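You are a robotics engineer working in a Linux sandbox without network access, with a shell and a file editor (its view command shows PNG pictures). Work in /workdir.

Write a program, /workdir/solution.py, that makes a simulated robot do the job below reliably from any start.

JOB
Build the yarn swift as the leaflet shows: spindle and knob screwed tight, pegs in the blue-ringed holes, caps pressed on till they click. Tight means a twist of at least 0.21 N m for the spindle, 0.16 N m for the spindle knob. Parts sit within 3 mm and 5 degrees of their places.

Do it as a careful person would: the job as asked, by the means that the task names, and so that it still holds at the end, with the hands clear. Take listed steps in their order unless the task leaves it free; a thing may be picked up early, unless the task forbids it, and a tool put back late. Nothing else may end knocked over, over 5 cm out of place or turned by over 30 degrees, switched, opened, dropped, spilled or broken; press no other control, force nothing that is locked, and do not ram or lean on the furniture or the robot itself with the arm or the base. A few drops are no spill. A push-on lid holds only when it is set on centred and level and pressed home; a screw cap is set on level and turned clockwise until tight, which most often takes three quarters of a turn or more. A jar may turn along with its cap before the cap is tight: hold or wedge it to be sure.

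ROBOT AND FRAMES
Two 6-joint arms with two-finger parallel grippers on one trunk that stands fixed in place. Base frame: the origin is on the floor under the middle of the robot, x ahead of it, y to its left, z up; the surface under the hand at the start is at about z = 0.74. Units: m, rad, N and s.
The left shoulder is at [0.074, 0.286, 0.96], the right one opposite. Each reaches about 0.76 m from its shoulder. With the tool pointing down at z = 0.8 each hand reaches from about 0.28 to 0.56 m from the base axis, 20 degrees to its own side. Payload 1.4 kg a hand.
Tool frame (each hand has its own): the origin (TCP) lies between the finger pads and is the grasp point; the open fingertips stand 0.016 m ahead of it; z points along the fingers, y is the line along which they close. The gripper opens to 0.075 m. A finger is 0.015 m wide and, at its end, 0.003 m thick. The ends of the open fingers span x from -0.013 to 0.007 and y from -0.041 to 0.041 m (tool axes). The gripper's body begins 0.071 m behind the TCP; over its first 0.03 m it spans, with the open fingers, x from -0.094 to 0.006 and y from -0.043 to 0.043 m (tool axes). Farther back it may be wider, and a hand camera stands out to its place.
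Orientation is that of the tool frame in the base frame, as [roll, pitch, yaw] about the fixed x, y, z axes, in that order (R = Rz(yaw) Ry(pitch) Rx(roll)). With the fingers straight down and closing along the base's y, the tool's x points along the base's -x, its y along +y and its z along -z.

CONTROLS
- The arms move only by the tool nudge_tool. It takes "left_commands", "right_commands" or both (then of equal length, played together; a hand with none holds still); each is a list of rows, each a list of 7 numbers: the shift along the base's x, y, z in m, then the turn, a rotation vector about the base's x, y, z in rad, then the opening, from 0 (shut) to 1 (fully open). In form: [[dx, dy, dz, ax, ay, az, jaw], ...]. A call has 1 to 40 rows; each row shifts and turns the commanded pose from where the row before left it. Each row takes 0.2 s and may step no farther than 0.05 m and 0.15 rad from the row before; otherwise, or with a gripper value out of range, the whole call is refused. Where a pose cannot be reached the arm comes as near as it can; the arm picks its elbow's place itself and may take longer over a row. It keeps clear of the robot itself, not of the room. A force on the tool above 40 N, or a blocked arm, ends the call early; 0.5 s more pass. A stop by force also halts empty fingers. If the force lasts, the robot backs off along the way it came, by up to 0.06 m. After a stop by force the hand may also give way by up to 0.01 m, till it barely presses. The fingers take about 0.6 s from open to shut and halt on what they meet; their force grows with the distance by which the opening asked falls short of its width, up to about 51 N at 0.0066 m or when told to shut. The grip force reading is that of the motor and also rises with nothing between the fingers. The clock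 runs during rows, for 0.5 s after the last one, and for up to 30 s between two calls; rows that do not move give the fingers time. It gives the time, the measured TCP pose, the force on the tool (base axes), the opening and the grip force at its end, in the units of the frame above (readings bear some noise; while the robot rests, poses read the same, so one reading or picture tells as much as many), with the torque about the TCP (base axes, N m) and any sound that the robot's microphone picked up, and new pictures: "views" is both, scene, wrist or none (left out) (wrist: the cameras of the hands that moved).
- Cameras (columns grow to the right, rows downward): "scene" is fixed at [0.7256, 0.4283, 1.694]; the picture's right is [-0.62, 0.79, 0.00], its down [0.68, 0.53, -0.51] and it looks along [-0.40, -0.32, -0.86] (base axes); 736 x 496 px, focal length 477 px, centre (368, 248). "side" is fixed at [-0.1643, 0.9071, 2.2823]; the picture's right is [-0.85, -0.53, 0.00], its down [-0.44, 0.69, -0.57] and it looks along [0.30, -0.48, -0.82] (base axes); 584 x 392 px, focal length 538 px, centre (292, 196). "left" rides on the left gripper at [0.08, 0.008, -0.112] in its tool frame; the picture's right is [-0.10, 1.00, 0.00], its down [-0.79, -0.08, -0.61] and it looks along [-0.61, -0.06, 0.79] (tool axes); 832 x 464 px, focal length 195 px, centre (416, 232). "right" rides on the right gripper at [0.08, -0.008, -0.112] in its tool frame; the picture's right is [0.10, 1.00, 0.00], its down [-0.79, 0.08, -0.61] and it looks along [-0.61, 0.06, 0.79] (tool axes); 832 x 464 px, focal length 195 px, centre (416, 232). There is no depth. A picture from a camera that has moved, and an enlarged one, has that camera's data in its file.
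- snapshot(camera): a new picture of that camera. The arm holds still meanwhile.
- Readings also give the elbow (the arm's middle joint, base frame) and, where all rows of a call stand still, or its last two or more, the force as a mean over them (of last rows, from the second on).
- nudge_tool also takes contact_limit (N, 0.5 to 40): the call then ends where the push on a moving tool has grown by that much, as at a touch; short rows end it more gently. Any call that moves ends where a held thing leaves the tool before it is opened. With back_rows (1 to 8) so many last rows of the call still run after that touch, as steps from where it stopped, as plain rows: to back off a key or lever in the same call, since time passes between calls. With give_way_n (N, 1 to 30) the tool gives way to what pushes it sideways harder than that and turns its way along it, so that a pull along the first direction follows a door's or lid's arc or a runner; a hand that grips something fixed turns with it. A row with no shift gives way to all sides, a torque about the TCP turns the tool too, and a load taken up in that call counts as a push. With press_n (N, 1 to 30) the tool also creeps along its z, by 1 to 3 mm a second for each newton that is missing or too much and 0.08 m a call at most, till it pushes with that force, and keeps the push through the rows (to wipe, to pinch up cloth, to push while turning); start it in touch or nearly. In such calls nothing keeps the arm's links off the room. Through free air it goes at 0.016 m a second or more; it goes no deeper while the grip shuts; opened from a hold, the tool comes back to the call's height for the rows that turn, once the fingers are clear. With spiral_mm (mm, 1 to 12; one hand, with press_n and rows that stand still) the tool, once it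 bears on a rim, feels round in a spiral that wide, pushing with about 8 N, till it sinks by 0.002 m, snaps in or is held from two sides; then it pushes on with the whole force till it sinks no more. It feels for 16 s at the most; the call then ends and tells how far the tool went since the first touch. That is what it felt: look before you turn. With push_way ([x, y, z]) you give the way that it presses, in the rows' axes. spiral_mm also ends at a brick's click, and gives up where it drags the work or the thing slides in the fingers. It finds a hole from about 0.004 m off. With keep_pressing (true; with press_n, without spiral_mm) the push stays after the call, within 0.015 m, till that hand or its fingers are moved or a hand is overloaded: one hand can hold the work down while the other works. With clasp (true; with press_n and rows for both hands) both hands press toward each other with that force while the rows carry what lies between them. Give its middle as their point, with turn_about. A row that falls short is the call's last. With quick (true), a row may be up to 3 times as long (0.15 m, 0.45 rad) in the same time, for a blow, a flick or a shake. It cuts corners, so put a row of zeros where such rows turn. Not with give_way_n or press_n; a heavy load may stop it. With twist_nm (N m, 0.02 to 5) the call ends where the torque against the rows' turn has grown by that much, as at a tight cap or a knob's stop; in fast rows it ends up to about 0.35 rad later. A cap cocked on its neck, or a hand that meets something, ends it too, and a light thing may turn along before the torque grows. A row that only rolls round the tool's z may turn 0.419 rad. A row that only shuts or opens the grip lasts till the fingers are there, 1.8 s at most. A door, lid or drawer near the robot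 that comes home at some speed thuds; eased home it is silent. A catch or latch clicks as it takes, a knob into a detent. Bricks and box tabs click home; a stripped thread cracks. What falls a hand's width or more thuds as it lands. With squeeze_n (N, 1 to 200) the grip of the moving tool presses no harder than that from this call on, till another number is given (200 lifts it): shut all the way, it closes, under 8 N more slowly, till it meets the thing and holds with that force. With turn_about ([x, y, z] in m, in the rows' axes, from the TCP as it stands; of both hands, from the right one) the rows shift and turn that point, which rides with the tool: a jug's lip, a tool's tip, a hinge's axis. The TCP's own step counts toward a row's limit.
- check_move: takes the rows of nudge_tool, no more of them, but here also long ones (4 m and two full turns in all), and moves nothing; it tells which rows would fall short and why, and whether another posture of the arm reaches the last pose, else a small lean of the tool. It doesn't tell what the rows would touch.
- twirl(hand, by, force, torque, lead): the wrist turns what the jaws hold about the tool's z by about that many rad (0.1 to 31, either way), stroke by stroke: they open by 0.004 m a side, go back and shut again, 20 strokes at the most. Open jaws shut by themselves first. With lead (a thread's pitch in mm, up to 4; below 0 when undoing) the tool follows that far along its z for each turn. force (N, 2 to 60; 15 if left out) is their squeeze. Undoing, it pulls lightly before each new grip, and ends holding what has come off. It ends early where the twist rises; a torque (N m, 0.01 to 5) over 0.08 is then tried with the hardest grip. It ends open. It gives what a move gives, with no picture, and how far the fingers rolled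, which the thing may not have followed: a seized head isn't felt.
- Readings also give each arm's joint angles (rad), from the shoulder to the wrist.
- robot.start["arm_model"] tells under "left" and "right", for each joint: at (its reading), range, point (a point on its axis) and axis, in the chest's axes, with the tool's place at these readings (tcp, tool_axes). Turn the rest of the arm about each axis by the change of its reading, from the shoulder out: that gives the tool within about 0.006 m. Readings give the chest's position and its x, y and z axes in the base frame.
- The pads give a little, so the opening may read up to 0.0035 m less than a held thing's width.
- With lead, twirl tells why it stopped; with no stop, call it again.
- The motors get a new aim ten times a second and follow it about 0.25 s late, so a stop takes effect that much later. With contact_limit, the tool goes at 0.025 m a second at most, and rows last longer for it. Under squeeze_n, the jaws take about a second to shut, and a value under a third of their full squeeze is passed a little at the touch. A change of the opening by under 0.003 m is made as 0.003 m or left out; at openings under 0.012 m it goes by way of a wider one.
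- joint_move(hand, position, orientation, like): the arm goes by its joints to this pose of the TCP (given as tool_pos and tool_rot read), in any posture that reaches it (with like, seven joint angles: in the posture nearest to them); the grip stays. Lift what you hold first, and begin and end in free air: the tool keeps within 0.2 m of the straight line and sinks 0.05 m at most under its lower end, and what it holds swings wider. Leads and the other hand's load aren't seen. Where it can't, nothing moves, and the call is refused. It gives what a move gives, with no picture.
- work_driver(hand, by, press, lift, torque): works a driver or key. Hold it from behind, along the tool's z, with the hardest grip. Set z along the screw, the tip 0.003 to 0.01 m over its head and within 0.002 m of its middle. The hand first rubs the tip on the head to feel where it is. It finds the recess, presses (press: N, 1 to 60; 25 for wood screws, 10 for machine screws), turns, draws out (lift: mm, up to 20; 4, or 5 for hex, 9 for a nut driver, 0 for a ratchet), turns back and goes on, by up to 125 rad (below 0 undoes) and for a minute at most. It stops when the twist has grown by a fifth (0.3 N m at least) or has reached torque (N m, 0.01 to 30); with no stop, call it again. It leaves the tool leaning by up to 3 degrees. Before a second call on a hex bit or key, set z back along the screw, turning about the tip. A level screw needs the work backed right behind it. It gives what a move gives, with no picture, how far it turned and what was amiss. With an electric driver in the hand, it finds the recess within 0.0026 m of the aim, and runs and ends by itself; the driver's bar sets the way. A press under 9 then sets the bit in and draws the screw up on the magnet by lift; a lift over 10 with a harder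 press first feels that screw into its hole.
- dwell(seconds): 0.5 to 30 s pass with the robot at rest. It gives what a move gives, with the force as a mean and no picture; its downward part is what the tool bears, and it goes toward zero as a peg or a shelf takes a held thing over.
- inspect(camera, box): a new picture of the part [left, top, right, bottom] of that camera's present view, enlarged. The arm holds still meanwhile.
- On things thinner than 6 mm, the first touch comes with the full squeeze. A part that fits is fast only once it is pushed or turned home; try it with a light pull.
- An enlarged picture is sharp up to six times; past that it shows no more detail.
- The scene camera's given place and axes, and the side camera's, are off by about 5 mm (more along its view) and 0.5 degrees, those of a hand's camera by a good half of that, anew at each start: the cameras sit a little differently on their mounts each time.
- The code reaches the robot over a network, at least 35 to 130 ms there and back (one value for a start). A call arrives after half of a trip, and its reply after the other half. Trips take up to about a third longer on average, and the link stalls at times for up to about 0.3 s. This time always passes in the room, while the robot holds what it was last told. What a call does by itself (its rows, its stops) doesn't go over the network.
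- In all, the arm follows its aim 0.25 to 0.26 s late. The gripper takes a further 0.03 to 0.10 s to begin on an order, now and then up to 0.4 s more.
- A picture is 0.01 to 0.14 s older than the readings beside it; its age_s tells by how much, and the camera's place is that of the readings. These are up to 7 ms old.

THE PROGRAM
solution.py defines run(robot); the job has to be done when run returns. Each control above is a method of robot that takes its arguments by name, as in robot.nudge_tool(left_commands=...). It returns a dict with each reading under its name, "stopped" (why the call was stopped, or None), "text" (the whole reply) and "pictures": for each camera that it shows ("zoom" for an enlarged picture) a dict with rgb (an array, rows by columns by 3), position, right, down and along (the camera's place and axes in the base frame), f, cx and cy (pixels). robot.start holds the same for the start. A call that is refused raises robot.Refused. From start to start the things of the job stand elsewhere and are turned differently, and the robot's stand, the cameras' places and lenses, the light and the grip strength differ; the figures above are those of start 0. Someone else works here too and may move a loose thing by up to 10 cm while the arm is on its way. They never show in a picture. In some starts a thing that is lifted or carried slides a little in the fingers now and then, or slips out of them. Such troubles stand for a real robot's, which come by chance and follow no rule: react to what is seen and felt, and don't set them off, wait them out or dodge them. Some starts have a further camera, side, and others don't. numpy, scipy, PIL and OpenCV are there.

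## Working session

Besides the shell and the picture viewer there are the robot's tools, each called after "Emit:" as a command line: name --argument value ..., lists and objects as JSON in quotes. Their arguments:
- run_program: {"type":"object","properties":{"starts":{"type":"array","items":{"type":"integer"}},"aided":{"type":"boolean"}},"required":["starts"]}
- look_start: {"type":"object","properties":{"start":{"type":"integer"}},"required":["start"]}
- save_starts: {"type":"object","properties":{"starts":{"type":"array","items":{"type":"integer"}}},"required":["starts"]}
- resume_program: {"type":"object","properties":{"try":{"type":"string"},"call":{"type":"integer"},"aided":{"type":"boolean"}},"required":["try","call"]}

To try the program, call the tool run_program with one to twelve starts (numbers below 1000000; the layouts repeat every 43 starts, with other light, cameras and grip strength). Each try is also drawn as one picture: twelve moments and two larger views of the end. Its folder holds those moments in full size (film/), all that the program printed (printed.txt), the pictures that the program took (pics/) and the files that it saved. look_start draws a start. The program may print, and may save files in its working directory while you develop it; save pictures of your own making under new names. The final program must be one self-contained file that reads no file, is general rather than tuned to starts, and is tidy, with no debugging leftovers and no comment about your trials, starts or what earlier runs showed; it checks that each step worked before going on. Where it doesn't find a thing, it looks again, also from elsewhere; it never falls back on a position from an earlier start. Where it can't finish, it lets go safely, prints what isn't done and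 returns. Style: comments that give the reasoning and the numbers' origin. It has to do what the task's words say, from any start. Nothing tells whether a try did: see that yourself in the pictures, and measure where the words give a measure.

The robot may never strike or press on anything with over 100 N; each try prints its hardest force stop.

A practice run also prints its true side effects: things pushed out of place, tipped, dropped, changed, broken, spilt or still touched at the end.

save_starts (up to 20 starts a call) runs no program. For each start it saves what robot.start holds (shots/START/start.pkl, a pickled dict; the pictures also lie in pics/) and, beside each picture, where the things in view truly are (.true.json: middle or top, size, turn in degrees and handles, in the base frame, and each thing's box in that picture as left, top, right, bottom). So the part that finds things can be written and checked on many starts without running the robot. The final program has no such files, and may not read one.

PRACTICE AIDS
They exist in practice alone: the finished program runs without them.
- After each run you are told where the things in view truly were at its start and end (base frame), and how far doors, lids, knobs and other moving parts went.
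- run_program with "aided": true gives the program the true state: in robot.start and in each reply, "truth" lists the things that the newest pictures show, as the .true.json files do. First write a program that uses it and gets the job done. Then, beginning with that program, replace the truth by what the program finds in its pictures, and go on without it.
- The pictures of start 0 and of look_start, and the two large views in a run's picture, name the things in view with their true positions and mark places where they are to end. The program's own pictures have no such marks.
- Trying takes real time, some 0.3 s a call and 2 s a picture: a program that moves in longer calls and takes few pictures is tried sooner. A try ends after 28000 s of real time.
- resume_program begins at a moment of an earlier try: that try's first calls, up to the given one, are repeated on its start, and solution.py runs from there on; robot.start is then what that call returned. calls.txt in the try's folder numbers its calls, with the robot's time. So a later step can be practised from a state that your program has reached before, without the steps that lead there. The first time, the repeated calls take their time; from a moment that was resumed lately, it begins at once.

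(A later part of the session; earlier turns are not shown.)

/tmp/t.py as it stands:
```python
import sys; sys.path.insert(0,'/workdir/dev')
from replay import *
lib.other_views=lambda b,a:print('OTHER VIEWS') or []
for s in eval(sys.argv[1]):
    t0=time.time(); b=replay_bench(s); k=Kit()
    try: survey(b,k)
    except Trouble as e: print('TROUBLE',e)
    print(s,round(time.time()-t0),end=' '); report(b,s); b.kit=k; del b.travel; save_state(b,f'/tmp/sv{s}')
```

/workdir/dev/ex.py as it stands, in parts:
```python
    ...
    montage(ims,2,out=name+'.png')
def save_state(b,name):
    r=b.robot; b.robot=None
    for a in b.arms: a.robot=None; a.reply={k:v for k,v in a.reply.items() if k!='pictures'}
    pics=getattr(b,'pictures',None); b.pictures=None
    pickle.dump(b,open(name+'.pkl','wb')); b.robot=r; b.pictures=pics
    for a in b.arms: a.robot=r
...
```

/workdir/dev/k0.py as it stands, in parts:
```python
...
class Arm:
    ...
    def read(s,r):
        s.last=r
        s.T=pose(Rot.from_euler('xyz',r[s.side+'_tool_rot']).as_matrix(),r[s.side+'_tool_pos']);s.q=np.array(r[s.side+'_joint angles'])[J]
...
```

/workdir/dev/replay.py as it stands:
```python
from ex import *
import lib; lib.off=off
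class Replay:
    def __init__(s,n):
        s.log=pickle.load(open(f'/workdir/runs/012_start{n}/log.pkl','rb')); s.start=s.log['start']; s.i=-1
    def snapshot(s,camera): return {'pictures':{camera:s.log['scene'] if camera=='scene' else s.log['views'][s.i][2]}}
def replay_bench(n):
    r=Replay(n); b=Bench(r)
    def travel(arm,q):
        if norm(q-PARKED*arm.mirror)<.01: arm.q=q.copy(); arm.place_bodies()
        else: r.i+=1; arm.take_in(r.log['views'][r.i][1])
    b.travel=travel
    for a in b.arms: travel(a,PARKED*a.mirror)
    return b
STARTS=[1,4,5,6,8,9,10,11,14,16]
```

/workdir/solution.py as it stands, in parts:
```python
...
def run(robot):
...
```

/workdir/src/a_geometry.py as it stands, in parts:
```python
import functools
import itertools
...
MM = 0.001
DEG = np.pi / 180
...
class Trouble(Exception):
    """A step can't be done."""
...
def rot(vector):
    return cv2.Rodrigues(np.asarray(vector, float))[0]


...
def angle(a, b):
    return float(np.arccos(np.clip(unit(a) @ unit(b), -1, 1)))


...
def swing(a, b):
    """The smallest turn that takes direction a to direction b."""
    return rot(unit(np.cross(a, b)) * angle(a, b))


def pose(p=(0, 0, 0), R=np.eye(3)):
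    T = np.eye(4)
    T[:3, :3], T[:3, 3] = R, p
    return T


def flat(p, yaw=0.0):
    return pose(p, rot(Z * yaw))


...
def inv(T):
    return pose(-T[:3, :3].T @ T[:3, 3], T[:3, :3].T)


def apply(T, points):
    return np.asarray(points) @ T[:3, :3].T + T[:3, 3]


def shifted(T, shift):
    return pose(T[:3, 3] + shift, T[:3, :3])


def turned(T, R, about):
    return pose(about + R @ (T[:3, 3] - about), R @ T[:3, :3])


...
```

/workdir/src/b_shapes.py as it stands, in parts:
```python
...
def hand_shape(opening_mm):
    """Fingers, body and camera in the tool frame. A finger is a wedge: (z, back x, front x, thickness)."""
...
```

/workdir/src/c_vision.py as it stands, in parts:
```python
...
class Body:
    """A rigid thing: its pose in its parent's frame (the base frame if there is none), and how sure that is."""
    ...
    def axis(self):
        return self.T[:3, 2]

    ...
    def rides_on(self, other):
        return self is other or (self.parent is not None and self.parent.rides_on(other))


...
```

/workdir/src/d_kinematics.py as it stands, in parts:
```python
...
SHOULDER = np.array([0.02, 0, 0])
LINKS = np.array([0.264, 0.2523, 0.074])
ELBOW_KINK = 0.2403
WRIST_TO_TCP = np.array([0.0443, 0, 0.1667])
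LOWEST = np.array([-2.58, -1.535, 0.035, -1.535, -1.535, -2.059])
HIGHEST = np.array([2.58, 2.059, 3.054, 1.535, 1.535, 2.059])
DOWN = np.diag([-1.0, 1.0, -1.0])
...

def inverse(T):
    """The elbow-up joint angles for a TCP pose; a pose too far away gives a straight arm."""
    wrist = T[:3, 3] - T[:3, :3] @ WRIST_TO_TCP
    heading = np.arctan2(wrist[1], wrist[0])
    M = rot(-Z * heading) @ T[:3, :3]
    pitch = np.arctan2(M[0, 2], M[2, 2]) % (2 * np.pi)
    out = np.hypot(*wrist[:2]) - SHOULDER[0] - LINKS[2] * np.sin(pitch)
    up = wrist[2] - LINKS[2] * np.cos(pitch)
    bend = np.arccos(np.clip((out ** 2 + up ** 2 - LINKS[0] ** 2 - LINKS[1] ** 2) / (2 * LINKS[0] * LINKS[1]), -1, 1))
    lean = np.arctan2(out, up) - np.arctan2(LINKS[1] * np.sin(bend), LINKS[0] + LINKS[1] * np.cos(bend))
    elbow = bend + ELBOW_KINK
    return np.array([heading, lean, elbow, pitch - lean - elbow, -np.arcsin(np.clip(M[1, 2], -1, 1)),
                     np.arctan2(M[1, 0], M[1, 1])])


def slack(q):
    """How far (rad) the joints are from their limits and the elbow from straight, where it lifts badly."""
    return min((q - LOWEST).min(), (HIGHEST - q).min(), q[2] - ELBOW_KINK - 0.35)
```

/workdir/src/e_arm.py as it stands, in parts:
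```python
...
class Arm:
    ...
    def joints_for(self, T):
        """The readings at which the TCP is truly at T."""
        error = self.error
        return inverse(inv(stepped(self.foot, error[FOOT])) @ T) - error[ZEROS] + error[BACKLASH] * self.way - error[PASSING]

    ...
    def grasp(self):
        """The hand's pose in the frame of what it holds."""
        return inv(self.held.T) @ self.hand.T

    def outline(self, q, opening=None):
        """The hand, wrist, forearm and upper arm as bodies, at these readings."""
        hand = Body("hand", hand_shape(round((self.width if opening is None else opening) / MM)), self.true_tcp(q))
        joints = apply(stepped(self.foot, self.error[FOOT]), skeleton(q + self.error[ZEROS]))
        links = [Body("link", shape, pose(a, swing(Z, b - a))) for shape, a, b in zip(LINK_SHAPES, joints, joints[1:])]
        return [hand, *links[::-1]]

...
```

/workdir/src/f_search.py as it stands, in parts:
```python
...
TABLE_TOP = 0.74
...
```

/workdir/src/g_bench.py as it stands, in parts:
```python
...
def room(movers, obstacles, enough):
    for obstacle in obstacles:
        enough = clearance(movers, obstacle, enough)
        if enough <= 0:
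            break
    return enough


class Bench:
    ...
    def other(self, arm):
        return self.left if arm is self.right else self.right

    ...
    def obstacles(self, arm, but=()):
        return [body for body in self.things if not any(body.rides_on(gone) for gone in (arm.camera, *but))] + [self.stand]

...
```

```bash
cd /workdir
cat > src/i_plan.py <<'E'


# ---------------------------------------------------------------- choosing grips and places

# The point between the pads, 7.5 mm short of the fingertips, that is brought onto a part's axis.
PAD = np.array([-1, 0, 7]) * MM
Grip = collections.namedtuple("Grip", "hold opening cost")


@functools.cache
def grips(shape):
    """Ways to hold a part: the hand's pose in its frame, the opening to come with, and a cost for the less firm.

    Places are (x, z, width, cost) in mm. A bar is taken just beside its notch, where the fingers clear the
    bar that crosses it, or farther out if need be. The hand may lean about the line between its pads.
    """
    places = {SPINDLE: [(0, 11, 31.4, 0), (0, 36, 12, 1)], BUSH: [(0, 10, 44, 0)], KNOB: [(0, 17, 35, 0)],
              CAP: [(0, 10.5, 30, 0)], PEG: [(0, 80, 16, 0), (0, 60, 16, 0.3)]}.get(shape)
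    width, top = 2 * shape.high[1] / MM, shape.solids[0].corners[:, 2].max() / MM
    places = places or [(x, top - depth, width, cost + 0.3 * (depth < 5)) for depth in (9, 4)
                        for x, cost in ((33, 0), (-46, 0.2), (60, 0.8), (-70, 1), (-100, 2.5))]
    leans = np.arange(-165, 181, 15) if shape.is_round else np.arange(-45, 46, 15)
    return [Grip(pose(np.array([x, 0, z]) * MM, rot(Y * lean * DEG) @ DOWN) @ pose(-PAD), (width + 2 * side) * MM,
                 cost + 1.5 * (side < 5))
            for x, z, width, cost in places for lean in leans for side in (7, 3)]


def width_of(shape, hold):
    """How wide the part is where the pads of this hold meet it."""
    middle = apply(hold, PAD)
    return 2 * max(solid.corners[:, 1].max() for solid in shape.solids
                   if solid.corners[:, 2].min() < middle[2] + 1 * MM and solid.corners[:, 2].max() > middle[2] - 6 * MM)


def spins(shape):
    """The turns about its z that leave a part as it was."""
    return [flat(np.zeros(3), a) for a in np.arange(0, 360, 15 if shape.is_round else 180) * DEG]


def nearest_spin(shape, goal, T):
    """Of the poses that are as good as the goal, the one nearest to T."""
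    if shape.is_round:
        return pose(goal[:3, 3], swing(T[:3, 2], goal[:3, 2]) @ T[:3, :3])
    return max((goal @ spin for spin in spins(shape)), key=lambda option: option[:3, 0] @ T[:3, 0])


def best_stance(arm, stances, opening, obstacles, rise):
    """The cost of the best of these (cost, hand pose) pairs that is in reach, free and open from above, and its pose."""
    ranked = []
    for cost, T in stances:
        if T[2, 2] < -np.cos(70 * DEG):
            path = [arm.joints_for(shifted(T, Z * height)) for height in (0, rise)]
            ease = min(map(slack, path))
            if ease > 0.06:
                ranked.append((cost + 0.15 / ease + angle(T[:3, 2], -Z) ** 2 + 0.1 * path[0][5] ** 2, T, path))
    best = (np.inf, None)
    for cost, T, (low, high) in sorted(ranked, key=lambda stance: stance[0]):
        if cost >= best[0]:
            break
        gap = room(arm.outline(low, opening)[:3], obstacles, 0.012)
        for share in (0.3, 0.65, 1):
            gap = gap if gap < 1 * MM else room(arm.outline(low + (high - low) * share, opening)[:3], obstacles, gap)
        # The fingertips always come close to the floor, so the table counts apart from what stands on it.
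        if gap >= 1 * MM:
            tips = apply(T, hand_shape(round(opening / MM)).corners)[:, 2].min() - TABLE_TOP
            best = min(best, (cost + 4 * MM / gap + 2 * MM / max(tips, 1e-9), T), key=lambda stance: stance[0])
    return best


class Goal:
    """Where a part is to go: a pose on a target body, the height above that where they first touch, and if it is screwed."""

    def __init__(self, target, local, entry=0.0, screwed=False):
        self.target, self.local, self.entry, self.screwed = target, local, entry, screwed

    @property
    def T(self):
        return self.target.T @ self.local


class Plan:
    """The cheapest way to bring a part to its goal, setting it down on the way where one grip won't do.

    Setting down passes a part from hand to hand, turns it, or stands it up: let go within 15 degrees
    of a resting tilt, it rights itself.
    """

    def __init__(self, bench, body, goal):
        self.bench, self.body, self.goal = bench, body, goal
        self.obstacles = [thing for thing in bench.things if not thing.rides_on(body)] + [bench.stand]
        self.ways = [(arm, grip) for arm in bench.arms for grip in grips(body.shape)]
        self.stops = []

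    def taking(self, arm, grip, T):
        stances = [(grip.cost, T @ spin @ grip.hold) for spin in spins(self.body.shape)]
        # On a lying part the fingers have to close level, which none of the fixed spins may do.
        if self.body.shape.is_round and angle(T[:3, 2], Z * np.sign(T[2, 2])) > 5 * DEG:
            up = T[2, :3]
            stances += [(grip.cost - 0.1, T @ flat(np.zeros(3), np.arctan2(up[1], up[0]) + a) @ grip.hold) for a in (0, np.pi)]
        stances = [(cost + 3 * H[2, 1] ** 2, H) for cost, H in stances if abs(H[2, 1]) < 0.7]
        return best_stance(arm, stances, grip.opening, self.obstacles, 0.05)

    def giving(self, arm, hold):
        """The cost and the hand's pose for bringing the part to its goal with this hold."""
        shape, goal = self.body.shape, self.goal
        opening = width_of(shape, hold) + 0.008
        if goal.screwed:
            if angle(hold[:3, 2], -Z) > 12 * DEG or opening < 0.03:
                return np.inf, None
            stroke = screw_stroke(arm, goal.T, hold, opening, self.obstacles)
            return (1 + 4 / len(stroke), stroke[0]) if len(stroke) > 4 else (np.inf, None)
        return best_stance(arm, [(0, goal.T @ spin @ hold) for spin in spins(shape)], opening, self.obstacles, goal.entry + 0.02)

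    def setting(self, arm, hold, T):
        """The same for setting it down at T."""
        shape, stances = self.body.shape, []
        for lean in (0, -15, 15) if shape.is_round and shape is not PEG else (0,):
            for spin in spins(shape)[::2 if shape.is_round else 1]:
                H = T @ spin @ hold
                if abs(H[2, 1]) < 0.2:
                    H = turned(H, rot(H[:3, 1] * lean * DEG), T[:3, 3])
                    lowest = apply(H @ inv(hold), shape.corners)[:, 2].min()
                    stances.append((abs(lean) / 10, shifted(H, Z * (TABLE_TOP - lowest))))
        return best_stance(arm, stances, width_of(shape, hold) + 0.01, self.obstacles, 0.04)

    def free_places(self, count):
        """Random resting poses on the open mat, at an easy distance from one of the arms."""
        bench, shape, places = self.bench, self.body.shape, []
        table = self.obstacles[0]
        tilts = {SPINDLE: (0, 0, 105), KNOB: (0, 0, 90), CAP: (0, 0, 90), PEG: (90,)}.get(shape, (0,))
        for attempt in range(3000):
            out = rot(Z * bench.random.uniform(-1.2, 1.2))[0] * bench.random.uniform(0.28, 0.5)
            turn = rot(Z * bench.random.integers(24) * 15 * DEG) @ rot(Y * bench.random.choice(tilts) * DEG)
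            middle = bench.arms[attempt % 2].foot[:3, 3] + out
            middle[2] = TABLE_TOP - ((shape.corners - shape.middle) @ turn[2]).min()
            ghost = Body("ghost", shape, pose(middle - turn @ shape.middle, turn))
            margin = 0.05 - attempt * 1e-5
            if on_mat(table, apply(ghost.T, shape.corners), margin / 2) and room([ghost], self.obstacles[1:], margin) >= margin:
                places.append(ghost.T)
                if len(places) == count:
                    break
        return places

    def add_stops(self, count):
        """Add places to set the part down at, and work out from the goal backward what the rest costs from each."""
        for T in self.free_places(count):
            ways = [(arm, grip) for arm, grip in self.ways if grip.cost < 1.5]
            self.stops.append({"T": T, "rest": np.inf,
                               "taking": {(arm, id(grip)): self.taking(arm, grip, T)[0] for arm, grip in ways},
                               "setting": {(arm, id(grip)): self.setting(arm, grip.hold, T)[0] for arm, grip in ways}})
        for _ in range(3):
            rest = {(arm, id(grip)): self.rest_with(arm, grip) for arm, grip in self.ways if grip.cost < 1.5}
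            for stop in self.stops:
                stop["rest"] = 3 + min(cost + rest[way] for way, cost in stop["taking"].items())

    @functools.cached_property
    def direct(self):
        return {(arm, id(grip)): self.giving(arm, grip.hold)[0] for arm, grip in self.ways}

    def rest_with(self, arm, grip):
        twin = min((other for other in grips(self.body.shape) if np.allclose(other.hold, grip.hold)), key=lambda other: other.cost)
        return min([self.direct[arm, id(grip)]] + [stop["setting"].get((arm, id(twin)), np.inf) + stop["rest"] for stop in self.stops])

    def first_grip(self):
        """The arm, the grip and the hand's pose with which to take the part from where it lies."""
        taking = [(*self.taking(arm, grip, self.body.T), arm, grip) for arm, grip in self.ways]
        for more, content in ((0, 7), (16, 16), (30, 25), (50, 1000)):
            if more and len(self.stops) < more:
                self.add_stops(more - len(self.stops))
            cost, T, arm, grip = min(((cost + self.rest_with(arm, grip), T, arm, grip) for cost, T, arm, grip in taking if T is not None),
                                     key=lambda way: way[0], default=(np.inf,) * 4)
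            if cost < content:
                print(f"plan {self.body.name} {arm.side} cost {cost:.1f} direct {self.direct[arm, id(grip)]:.1f} at {(apply(grip.hold, PAD) / MM).round()} lean {np.arctan2(-grip.hold[0, 2], -grip.hold[2, 2]) / DEG:.0f} open {grip.opening / MM:.0f} stops {len(self.stops)}")  #dbg
                return arm, grip, T
        raise Trouble(f"no grip brings the {self.body.name} to its place")

    def next_place(self, arm):
        """For the hold that the arm really has: the hand's pose at the goal or a stop, and the stop's pose or None."""
        hold = arm.grasp
        for more in (0, 16, 30, 50):
            if more and len(self.stops) < more:
                self.add_stops(more - len(self.stops))
            options = [(*self.giving(arm, hold), None)]
            for stop in self.stops:
                cost, T = self.setting(arm, hold, stop["T"])
                options.append((cost + min(stop["rest"], 500), T, stop["T"]))
            cost, T, stop = min(options, key=lambda option: option[0])
            if cost < (1000 if more == 50 else 100):
                return T, stop
        raise Trouble(f"the {self.body.name} can't be set down anywhere")


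def on_mat(table, points, margin):
    return np.all(np.abs(apply(inv(table.T), points))[:, :2] < TABLE.high[:2] - margin)


def screw_stroke(arm, T, hold, opening, obstacles):
    """The longest run of hand poses, 15 degrees apart and clockwise from above, in which a part at T can be turned."""
    poses = [T @ spin @ hold for spin in spins(KNOB)[::-1]]
    free = [best_stance(arm, [(0, H)], opening, obstacles, 0.03)[0] < 5 for H in poses]
    runs = [[i % len(poses) for i in itertools.takewhile(lambda i: free[i % len(poses)], range(first, first + 12))]
            for first in range(len(poses))]
    return [poses[i] for i in max(runs, key=lambda run: len(run) - (run and 0.1 * abs(arm.joints_for(poses[run[len(run) // 2]])[5]) or 0))]
E
sed -i 's/^import functools/import collections\nimport functools/' src/a_geometry.py
cat > /tmp/t3.py <<'E'
import sys; sys.path.insert(0,'/workdir/dev')
from replay import *
for s in eval(sys.argv[1]):
    b=load_state(None,f'/tmp/sv{s}.pkl'); k=b.kit
    base=Body('base',T=flat([.40,0,.74],.8))
    for body,g in [(k.dark_foot,Goal(base,flat([0,0,0],np.pi/2),.026)),(k.spindle,Goal(base,pose([0,0,.024]),.014,True)),(k.knob,Goal(base,pose([0,0,.075]),.012,True)),(k.pale_arm,Goal(base,flat([0,0,.054],np.pi/4),.033)),(k.pegs[0],Goal(base,pose([.106,-.106,.06]),.014)),(k.caps[0],Goal(base,pose([.106,-.106,.169]),.008))]:
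        t0=time.time()
        try: Plan(b,body,g).first_grip()
        except Trouble as e: print(e)
        print('    ',s,round(time.time()-t0,1))
E
python - <<'E'
s=open('/workdir/dev/ex.py').read()
a=s.index('def save_state');b=s.index('_ti=Arm')
s=s[:a]+'''_SHAPES={k:v for k,v in globals().items() if isinstance(v,Shape)}
class _P(pickle.Pickler):
    def persistent_id(s,o):
        if isinstance(o,Shape):
            for k,v in _SHAPES.items():
                if v is o: return k
        if o is s.robot and o is not None: return 'robot'
        if isinstance(o,Picture) or (isinstance(o,dict) and 'rgb' in o): return 'none'
def save_state(b,name):
    with open(name+'.pkl','wb') as f: p=_P(f); p.robot=b.robot; p.dump(b)
def load_state(robot,path):
    u=pickle.Unpickler(open(path,'rb'))
    class U(pickle.Unpickler):
        def persistent_load(s,k): return robot if k=='robot' else None if k=='none' else _SHAPES[k]
    return U(open(path,'rb')).load()
'''+s[b:]
open('/workdir/dev/ex.py','w').write(s)
E
export OMP_NUM_THREADS=1 OPENBLAS_NUM_THREADS=1; (python /tmp/t.py "[1,4,5,6,8]" > /tmp/o1 2>&1 & python /tmp/t.py "[9,10,11,14,16]" > /tmp/o2 2>&1; wait); python /tmp/t3.py "[1,6]"
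```

```text
plan dark foot left cost 1.9 direct 0.8 at [-46.   0.  20.] lean -15 open 54 stops 0
     1 3.5
plan spindle right cost 18.5 direct inf at [ 0.  0. 11.] lean -105 open 45 stops 30
     1 110.0
plan knob right cost 2.8 direct 1.8 at [ 0.  0. 17.] lean -0 open 49 stops 0
     1 1.5
plan pale arm left cost 1.8 direct 0.8 at [-46.   0.  11.] lean -15 open 50 stops 0
     1 2.0
plan peg right cost 2.3 direct 1.2 at [ 0.  0. 80.] lean -45 open 30 stops 0
     1 2.2
plan cap right cost 23.5 direct inf at [ 0.  0. 11.] lean -0 open 44 stops 30
     1 58.3
plan dark foot left cost 1.9 direct 0.8 at [-46.   0.  20.] lean -15 open 54 stops 0
     6 2.8
plan spindle right cost 11.9 direct inf at [ 0.  0. 11.] lean -60 open 45 stops 16
     6 53.3
plan knob right cost 2.3 direct 1.3 at [ 0.  0. 17.] lean -0 open 49 stops 0
     6 1.8
plan pale arm left cost 3.9 direct 0.8 at [33.  0. 16.] lean -15 open 50 stops 0
     6 1.8
plan peg right cost 2.3 direct 1.2 at [ 0.  0. 80.] lean -45 open 30 stops 0
     6 3.2
no grip brings the cap to its place
     6 86.3
```

```bash
cd /workdir; python - <<'E'
s=open('src/d_kinematics.py').read()
a=s.index('def inverse(T)')
s=s[:a]+'''def inverse(T):
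    """The elbow-up joint angles for a TCP pose, or for an array of poses; one too far away gives a straight arm."""
    x, y, z = np.moveaxis(T[..., :3, 3] - T[..., :3, :3] @ WRIST_TO_TCP, -1, 0)
    heading = np.arctan2(y, x)
    cos, sin = np.cos(heading)[..., None], np.sin(heading)[..., None]
    ahead, aside = cos * T[..., 0, :3] + sin * T[..., 1, :3], cos * T[..., 1, :3] - sin * T[..., 0, :3]
    pitch = np.arctan2(ahead[..., 2], T[..., 2, 2]) % (2 * np.pi)
    out, up = np.hypot(x, y) - SHOULDER[0] - LINKS[2] * np.sin(pitch), z - LINKS[2] * np.cos(pitch)
    bend = np.arccos(np.clip((out ** 2 + up ** 2 - LINKS[0] ** 2 - LINKS[1] ** 2) / (2 * LINKS[0] * LINKS[1]), -1, 1))
    lean = np.arctan2(out, up) - np.arctan2(LINKS[1] * np.sin(bend), LINKS[0] + LINKS[1] * np.cos(bend))
    elbow = bend + ELBOW_KINK
    return np.stack([heading, lean, elbow, pitch - lean - elbow, -np.arcsin(np.clip(aside[..., 2], -1, 1)),
                     np.arctan2(aside[..., 0], aside[..., 1])], -1)


def slack(q):
    """How far (rad) the joints are from their limits and the elbow from straight, where it lifts badly."""
    return np.minimum(np.minimum(q - LOWEST, HIGHEST - q).min(-1), q[..., 2] - ELBOW_KINK - 0.35)
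'''
open('src/d_kinematics.py','w').write(s)
E
cat > src/i_plan.py <<'E'


# ---------------------------------------------------------------- choosing grips and places

# The point between the pads, 7.5 mm short of the fingertips, that is brought onto a part's axis.
PAD = np.array([-1, 0, 7]) * MM


@functools.cache
def grips(shape):
    """Ways to hold a part: the hand's poses in its frame, and a cost for the less firm ones.

    Places are (x, z, cost) in mm. A bar is taken just beside its notch, where the fingers clear the bar
    that crosses it, or farther out if need be. The hand may lean about the line between its pads.
    """
    top = shape.solids[0].corners[:, 2].max() / MM
    places = {SPINDLE: [(0, 10, 0), (0, 36, 1)], BUSH: [(0, 6, 0)], KNOB: [(0, 17, 0)], CAP: [(0, 10, 0)],
              PEG: [(0, 80, 0), (0, 60, 0.3)]}.get(shape) or [
        (x, top - depth, cost + 0.8 * (depth < 5)) for depth in (9, 4)
        for x, cost in ((33, 0), (-46, 0.2), (60, 0.8), (-70, 1), (-100, 2.5))]
    holds, costs = [], []
    for (x, z, cost), lean in itertools.product(places, np.arange(-165, 181, 15) * DEG):
        # The fingertips stay 2.8 mm short of the part's far end, on which it may be standing.
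        tips = 2.8 + 7.5 * abs(np.cos(lean)) + 6 * abs(np.sin(lean))
        z = max(z, tips) if np.cos(lean) > 0 else min(z, shape.high[2] / MM - tips)
        if shape.is_round or np.cos(lean) > 0.6:
            holds.append(pose(np.array([x, 0, z]) * MM, rot(Y * lean) @ DOWN) @ pose(-PAD))
            costs.append(cost)
    return np.array(holds), np.array(costs)


def width_of(shape, hold):
    """How wide the part is where the pads of this hold meet it."""
    z = apply(hold, PAD)[2]
    return 2 * max([solid.corners[:, 1].max() for solid in shape.solids
                    if solid.corners[:, 2].min() < z + 5 * MM and solid.corners[:, 2].max() > z - 5 * MM], default=0)


def spins(shape):
    """The turns about its z that leave a part as it was, clockwise from above."""
    return np.array([flat(np.zeros(3), -a) for a in np.arange(0, 360, 15 if shape.is_round else 180) * DEG])


def nearest_spin(shape, goal, T):
    """Of the poses that are as good as the goal, the one nearest to T."""
    if shape.is_round:
        return pose(goal[:3, 3], swing(T[:3, 2], goal[:3, 2]) @ T[:3, :3])
    return max(goal @ spins(shape), key=lambda option: option[:3, 0] @ T[:3, 0])


def on_mat(table, points, margin):
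    return np.all(np.abs(apply(inv(table.T), points))[:, :2] < TABLE.high[:2] - margin)


class Stances:
    """Hand poses of one arm, a row of them for each hold, and what each costs.

    Reach and the height above the table are worked out for all at once. Room among the obstacles, on
    the way down from rise above as well, is slow to work out, so that is done only when asked.
    """

    def __init__(self, arm, poses, costs, widths, obstacles, rise, sides=(0.004,)):
        self.arm, self.poses, self.widths, self.obstacles, self.sides = arm, poses, widths, obstacles, sides
        self.low, self.high = arm.joints_for(poses), arm.joints_for(pose(Z * rise) @ poses)
        ease = np.minimum(slack(self.low), slack(self.high))
        corners = np.array([hand_shape(round((width + 2 * sides[-1]) / MM)).corners for width in widths])
        above = np.einsum("hsj,hcj->hsc", poses[..., 2, :3], corners).min(-1) + poses[..., 2, 3] - TABLE_TOP
        tilt = np.arccos(np.clip(-poses[..., 2, 2], -1, 1))
        self.costs = np.where((ease > 0.06) & (above > 0.8 * MM) & (tilt < 70 * DEG),
                              costs + 0.15 / np.abs(ease) + tilt ** 2 + 0.1 * self.low[..., 5] ** 2 + 1.5 * MM / np.abs(above), np.inf)
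        self.openings = np.zeros(self.costs.shape)

    def check(self, hold, spin):
        """Add the cost of a tight squeeze, with the jaws opened less widely if that helps. False if done before."""
        if self.openings[hold, spin] or self.costs[hold, spin] == np.inf:
            return False
        low, high, options = self.low[hold, spin], self.high[hold, spin], []
        for side in self.sides:
            opening, gap = min(FULL_OPENING, self.widths[hold] + 2 * side), 0.01
            for share in (0, 0.25, 0.6, 1):
                gap = gap if gap < 1 * MM else room(self.arm.outline(low + (high - low) * share, opening)[:3], self.obstacles, gap)
            options.append((4 * MM / gap - 0.4 + (self.sides[0] - side) / (3 * MM) if gap >= 1 * MM else np.inf, opening))
            if options[-1][0] < 1.3:
                break
        cost, self.openings[hold, spin] = min(options)
        self.costs[hold, spin] += cost
        return True

    def best(self, hold=0):
        """The cheapest checked stance of a hold: its cost, the hand's pose and the opening."""
        while self.check(hold, spin := self.costs[hold].argmin()):
            pass
        return self.costs[hold, spin], self.poses[hold, spin], self.openings[hold, spin]

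    def stroke(self, hold=0):
        """The longest run of neighbouring stances, up to 150 degrees, that are all free."""
        count = self.costs.shape[1]
        for spin in range(count):
            self.check(hold, spin)
        runs = [list(itertools.takewhile(lambda spin: self.costs[hold, spin] < 5, np.arange(first, first + 11) % count))
                for first in range(count)]
        return max(runs, key=lambda run: np.sum(1 / self.costs[hold, run] + 1))


class Goal:
    """Where a part is to go: a pose on a target body, the height above that where they first touch, and if it is screwed."""

    def __init__(self, target, local, entry=0.0, screwed=False):
        self.target, self.local, self.entry, self.screwed = target, local, entry, screwed

    @property
    def T(self):
        return self.target.T @ self.local


class Plan:
    """The cheapest way to bring a part to its goal, setting it down on the way where one grip won't do.

    Setting down passes a part from hand to hand, turns it, or stands it up: let go within 15 degrees
    of a resting tilt, it rights itself.
    """

    def __init__(self, bench, body, goal):
        self.bench, self.body, self.shape, self.goal = bench, body, body.shape, goal
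        self.holds, self.costs = grips(body.shape)
        self.obstacles = [thing for thing in bench.things if not thing.rides_on(body)] + [bench.stand]
        self.at_goal = [self.giving(arm, self.holds) for arm in bench.arms]
        self.stops = []

    def stances(self, arm, poses, costs, holds, *more):
        return Stances(arm, poses, costs, [width_of(self.shape, hold) for hold in holds], self.obstacles, *more)

    def taking(self, arm, T):
        if self.shape.is_round:
            # This spin makes one pair of the stances close their fingers level.
            T = T @ flat(np.zeros(3), np.arctan2(T[2, 1], T[2, 0]))
        poses = T @ spins(self.shape) @ self.holds[:, None]
        askew = np.abs(poses[..., 2, 1])
        return self.stances(arm, poses, self.costs[:, None] + np.where(askew < 0.7, 3 * askew ** 2, np.inf), self.holds, 0.05, (0.007, 0.003))

    def giving(self, arm, holds):
        stances = self.stances(arm, self.goal.T @ spins(self.shape) @ holds[:, None], 0, holds, self.goal.entry + 0.015)
        if self.goal.screwed:
            # Screwing takes the head from straight above, and room for strokes of 60 degrees at least.
            for number, hold in enumerate(holds):
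                upright = angle(hold[:3, 2], -Z) < 12 * DEG and stances.widths[number] > 0.03
                run = stances.stroke(number) if upright else []
                stances.costs[number] = np.inf
                if len(run) > 4:
                    stances.costs[number, run[0]] = 12 / len(run)
        return stances

    def setting(self, arm, holds, T):
        level = T @ spins(self.shape) @ holds[:, None]
        poses, costs = [], []
        for lean in (0, -15, 15) if self.shape.is_round and self.shape is not PEG else (0,):
            leaning = level @ pose(R=rot(Y * lean * DEG))
            parts = leaning @ np.linalg.inv(holds)[:, None]
            leaning[..., :2, 3] += T[:2, 3] - parts[..., :2, 3]
            leaning[..., 2, 3] += TABLE_TOP - parts[..., 2, 3] - (parts[..., 2, :3] @ self.shape.corners.T).min(-1)
            poses.append(leaning)
            costs.append(np.where(np.abs(level[..., 2, 1]) < 0.2, abs(lean) / 10, np.inf))
        return self.stances(arm, np.hstack(poses), np.hstack(costs), holds, 0.04)

    def add_stops(self, count):
        """Draw resting poses on the open mat, at an easy distance from one of the arms, till there are so many."""
        bench, shape = self.bench, self.shape
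        tilts = {SPINDLE: (0, 0, 105), KNOB: (0, 0, 90), CAP: (0, 0, 90), PEG: (90,)}.get(shape, (0,))
        for attempt in range(3000):
            if len(self.stops) >= count:
                break
            turn = rot(Z * bench.random.uniform(0, 2 * np.pi)) @ rot(Y * bench.random.choice(tilts) * DEG)
            middle = bench.arms[attempt % 2].foot[:3, 3] + rot(Z * bench.random.uniform(-1.2, 1.2))[0] * bench.random.uniform(0.28, 0.5)
            middle[2] = TABLE_TOP - ((shape.corners - shape.middle) @ turn[2]).min()
            ghost = Body("ghost", shape, pose(middle - turn @ shape.middle, turn))
            margin = 0.05 - attempt * 1e-5
            if on_mat(self.obstacles[0], apply(ghost.T, shape.corners), margin) and room([ghost], self.obstacles[1:], margin) >= margin:
                self.stops.append((ghost.T, [self.setting(arm, self.holds, ghost.T) for arm in bench.arms],
                                   [self.taking(arm, ghost.T) for arm in bench.arms]))

    def route(self, starts):
        """The cheapest chain of (stances, hold) from one of these (stances, number of a stop or None) to the goal."""
        def table(sets):
            return np.concatenate([stances.costs.min(1) for stances in sets])

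        def step(sets, way):
            return sets[way // len(self.holds)], way % len(self.holds)

        while True:
            # What the rest costs with each arm and hold, and from each stop, by no, one and two more stops.
            setting, taking = (np.reshape([table(stop[i]) for stop in self.stops], (-1, 2 * len(self.holds))) for i in (1, 2))
            held, chains = table(self.at_goal), [[step(self.at_goal, way)] for way in range(2 * len(self.holds))]
            for _ in range(3):
                ways = (taking + held).argmin(1)
                lying = 3 + (taking + held).min(1)
                onward = [[step(stop[2], way)] + chains[way] for stop, way in zip(self.stops, ways)]
                for way, costs in enumerate((setting + lying[:, None]).T):
                    if len(costs) and costs.min() < held[way]:
                        held[way], chains[way] = costs.min(), [step(self.stops[costs.argmin()][1], way)] + onward[costs.argmin()]
            cost, chain = starts(held, chains, lying, onward, table, step)
            if cost == np.inf or not any([stances.check(hold, stances.costs[hold].argmin()) for stances, hold in chain]):
                return cost, chain
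E
echo
```

```text
(no output)
```

```bash
cd /workdir; python - <<'E'
s=open('src/i_plan.py').read()
a=s.index('    def route(self, starts)')
s=s[:a]+'''    # A route is its cost and a chain of (stances, hold): taking, setting down, taking again, ..., giving.

    def route_by(self, takings, held):
        return min(((3 + cost + routes[hold][0], [(stances, hold)] + routes[hold][1]) for stances, routes in zip(takings, held)
                    for hold, cost in enumerate(stances.costs.min(1))), key=lambda route: route[0])

    def routes(self):
        """The best routes to the goal from each arm and hold, and from each stop."""
        held = [[(cost, [(stances, hold)]) for hold, cost in enumerate(stances.costs.min(1))] for stances in self.at_goal]
        for _ in range(3):
            lying = [self.route_by(takings, held) for _, _, takings in self.stops]
            for (_, settings, _), (rest, chain) in zip(self.stops, lying):
                for stances, routes in zip(settings, held):
                    costs = stances.costs.min(1) + rest
                    for hold in np.flatnonzero(costs < [route[0] for route in routes]):
                        routes[hold] = costs[hold], [(stances, hold)] + chain
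        return held, lying

    def search(self, best_route):
        """Check the route that seems best till it stays so; where it is dear, draw more stops and try again."""
        for count, content in ((0, 10), (20, 18), (50, 28), (100, 1000)):
            self.add_stops(count)
            while True:
                cost, chain = best_route()
                if cost > content:
                    break
                if not any([stances.check(hold, stances.costs[hold].argmin()) for stances, hold in chain]):
                    print(f"plan {self.body.name} {cost:.1f} stops {len(self.stops)}", [(st.arm.side[0], *(apply(self.holds[h], PAD) / MM)[::2].round().astype(int).tolist(), round(np.arctan2(-self.holds[h][0, 2], -self.holds[h][2, 2]) / DEG), round(st.costs[h].min(), 1).item()) for st, h in chain])  #dbg
                    return chain[0]
        raise Trouble(f"no grip brings the {self.body.name} to its place")

    def first_grip(self):
        """The arm, the hand's pose and the opening with which to take the part from where it lies."""
        takings = [self.taking(arm, self.body.T) for arm in self.bench.arms]
        stances, hold = self.search(lambda: self.route_by(takings, self.routes()[0]))
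        return stances.arm, *stances.best(hold)[1:]

    def next_place(self, arm):
        """For the hold that the arm really has: the hand's pose to go to, and whether that is at the goal."""
        holds = arm.grasp[None]
        giving, settings = self.giving(arm, holds), []

        def best_route():
            settings.extend(self.setting(arm, holds, T) for T, _, _ in self.stops[len(settings):])
            return min([(giving.costs.min(), [(giving, 0)])] + [
                (stances.costs.min() + rest, [(stances, 0)] + chain) for stances, (rest, chain) in zip(settings, self.routes()[1])],
                key=lambda route: route[0])

        stances, _ = self.search(best_route)
        return stances.best()[1], stances is giving
'''
open('src/i_plan.py','w').write(s)
E
python /tmp/t3.py "[1,6,8,14]"
```

```text
plan dark foot 4.2 stops 0 [('l', -46, 15, -15, 0.5), ('l', -46, 15, -15, 0.7)]
     1 0.1
plan spindle 18.0 stops 50 [('r', 0, 10, -105, 0.5), ('r', 0, 10, -105, 0.5), ('l', 0, 12, 60, 1.1), ('l', 0, 12, 60, 3.9), ('l', 0, 10, 0, 1.9), ('l', 0, 10, 0, 1.1)]
     1 20.3
plan knob 5.9 stops 0 [('r', 0, 17, 0, 0.5), ('r', 0, 17, 0, 2.4)]
     1 0.3
plan pale arm 4.0 stops 0 [('l', -46, 12, -15, 0.6), ('l', -46, 12, -15, 0.4)]
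     1 0.0
plan peg 4.6 stops 0 [('r', 0, 80, -45, 0.8), ('r', 0, 80, -45, 0.9)]
     1 0.1
plan cap 8.9 stops 0 [('r', 0, 12, -45, 5.0), ('r', 0, 12, -45, 0.9)]
     1 0.1
plan dark foot 4.1 stops 0 [('l', -46, 15, 0, 0.5), ('l', -46, 15, 0, 0.6)]
     6 0.1
plan spindle 13.8 stops 20 [('r', 0, 12, -60, 2.2), ('r', 0, 12, -60, 2.8), ('l', 0, 10, 0, 1.7), ('l', 0, 10, 0, 1.1)]
     6 6.7
plan knob 4.6 stops 0 [('r', 0, 17, 0, 0.6), ('r', 0, 17, 0, 1.1)]
     6 0.3
plan pale arm 6.4 stops 0 [('l', 33, 16, -15, 2.9), ('l', 33, 16, -15, 0.4)]
     6 0.2
plan peg 4.6 stops 0 [('r', 0, 80, -45, 0.8), ('r', 0, 80, -45, 0.8)]
     6 0.0
plan cap 14.5 stops 20 [('r', 0, 12, -15, 3.5), ('r', 0, 12, -15, 1.8), ('l', 0, 12, -45, 2.3), ('l', 0, 12, -45, 0.8)]
     6 5.0
plan dark foot 4.1 stops 0 [('l', -46, 15, 0, 0.5), ('l', -46, 15, 0, 0.6)]
     8 0.1
plan spindle 13.2 stops 20 [('r', 0, 12, -60, 1.5), ('r', 0, 12, -60, 2.9), ('l', 0, 10, 0, 1.8), ('l', 0, 10, 0, 1.1)]
     8 5.9
plan knob 11.1 stops 20 [('r', 0, 17, 30, 2.7), ('r', 0, 17, 30, 0.9), ('r', 0, 17, 0, 0.4), ('r', 0, 17, 0, 1.1)]
     8 2.2
plan pale arm 4.2 stops 0 [('l', 33, 12, -30, 0.7), ('l', 33, 12, -30, 0.5)]
     8 0.1
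plan peg 4.7 stops 0 [('r', 0, 80, -45, 0.9), ('r', 0, 80, -45, 0.8)]
     8 0.0
plan cap 6.4 stops 0 [('r', 0, 12, -45, 2.5), ('r', 0, 12, -45, 0.9)]
     8 0.1
plan dark foot 5.1 stops 0 [('l', -70, 15, 0, 1.4), ('l', -70, 15, 0, 0.6)]
     14 0.2
plan spindle 18.2 stops 50 [('r', 0, 10, -105, 0.5), ('r', 0, 10, -105, 0.4), ('l', 0, 12, 60, 1.2), ('l', 0, 12, 60, 4.2), ('l', 0, 10, 0, 1.8), ('l', 0, 10, 0, 1.1)]
     14 23.2
plan knob 4.5 stops 0 [('r', 0, 17, 0, 0.4), ('r', 0, 17, 0, 1.1)]
     14 0.3
plan pale arm 3.8 stops 0 [('l', 33, 12, -15, 0.3), ('l', 33, 12, -15, 0.5)]
     14 0.0
plan peg 4.6 stops 0 [('r', 0, 80, -45, 0.8), ('r', 0, 80, -45, 0.8)]
     14 0.0
plan cap 6.4 stops 0 [('r', 0, 12, -45, 2.5), ('r', 0, 12, -45, 0.9)]
     14 0.3
```

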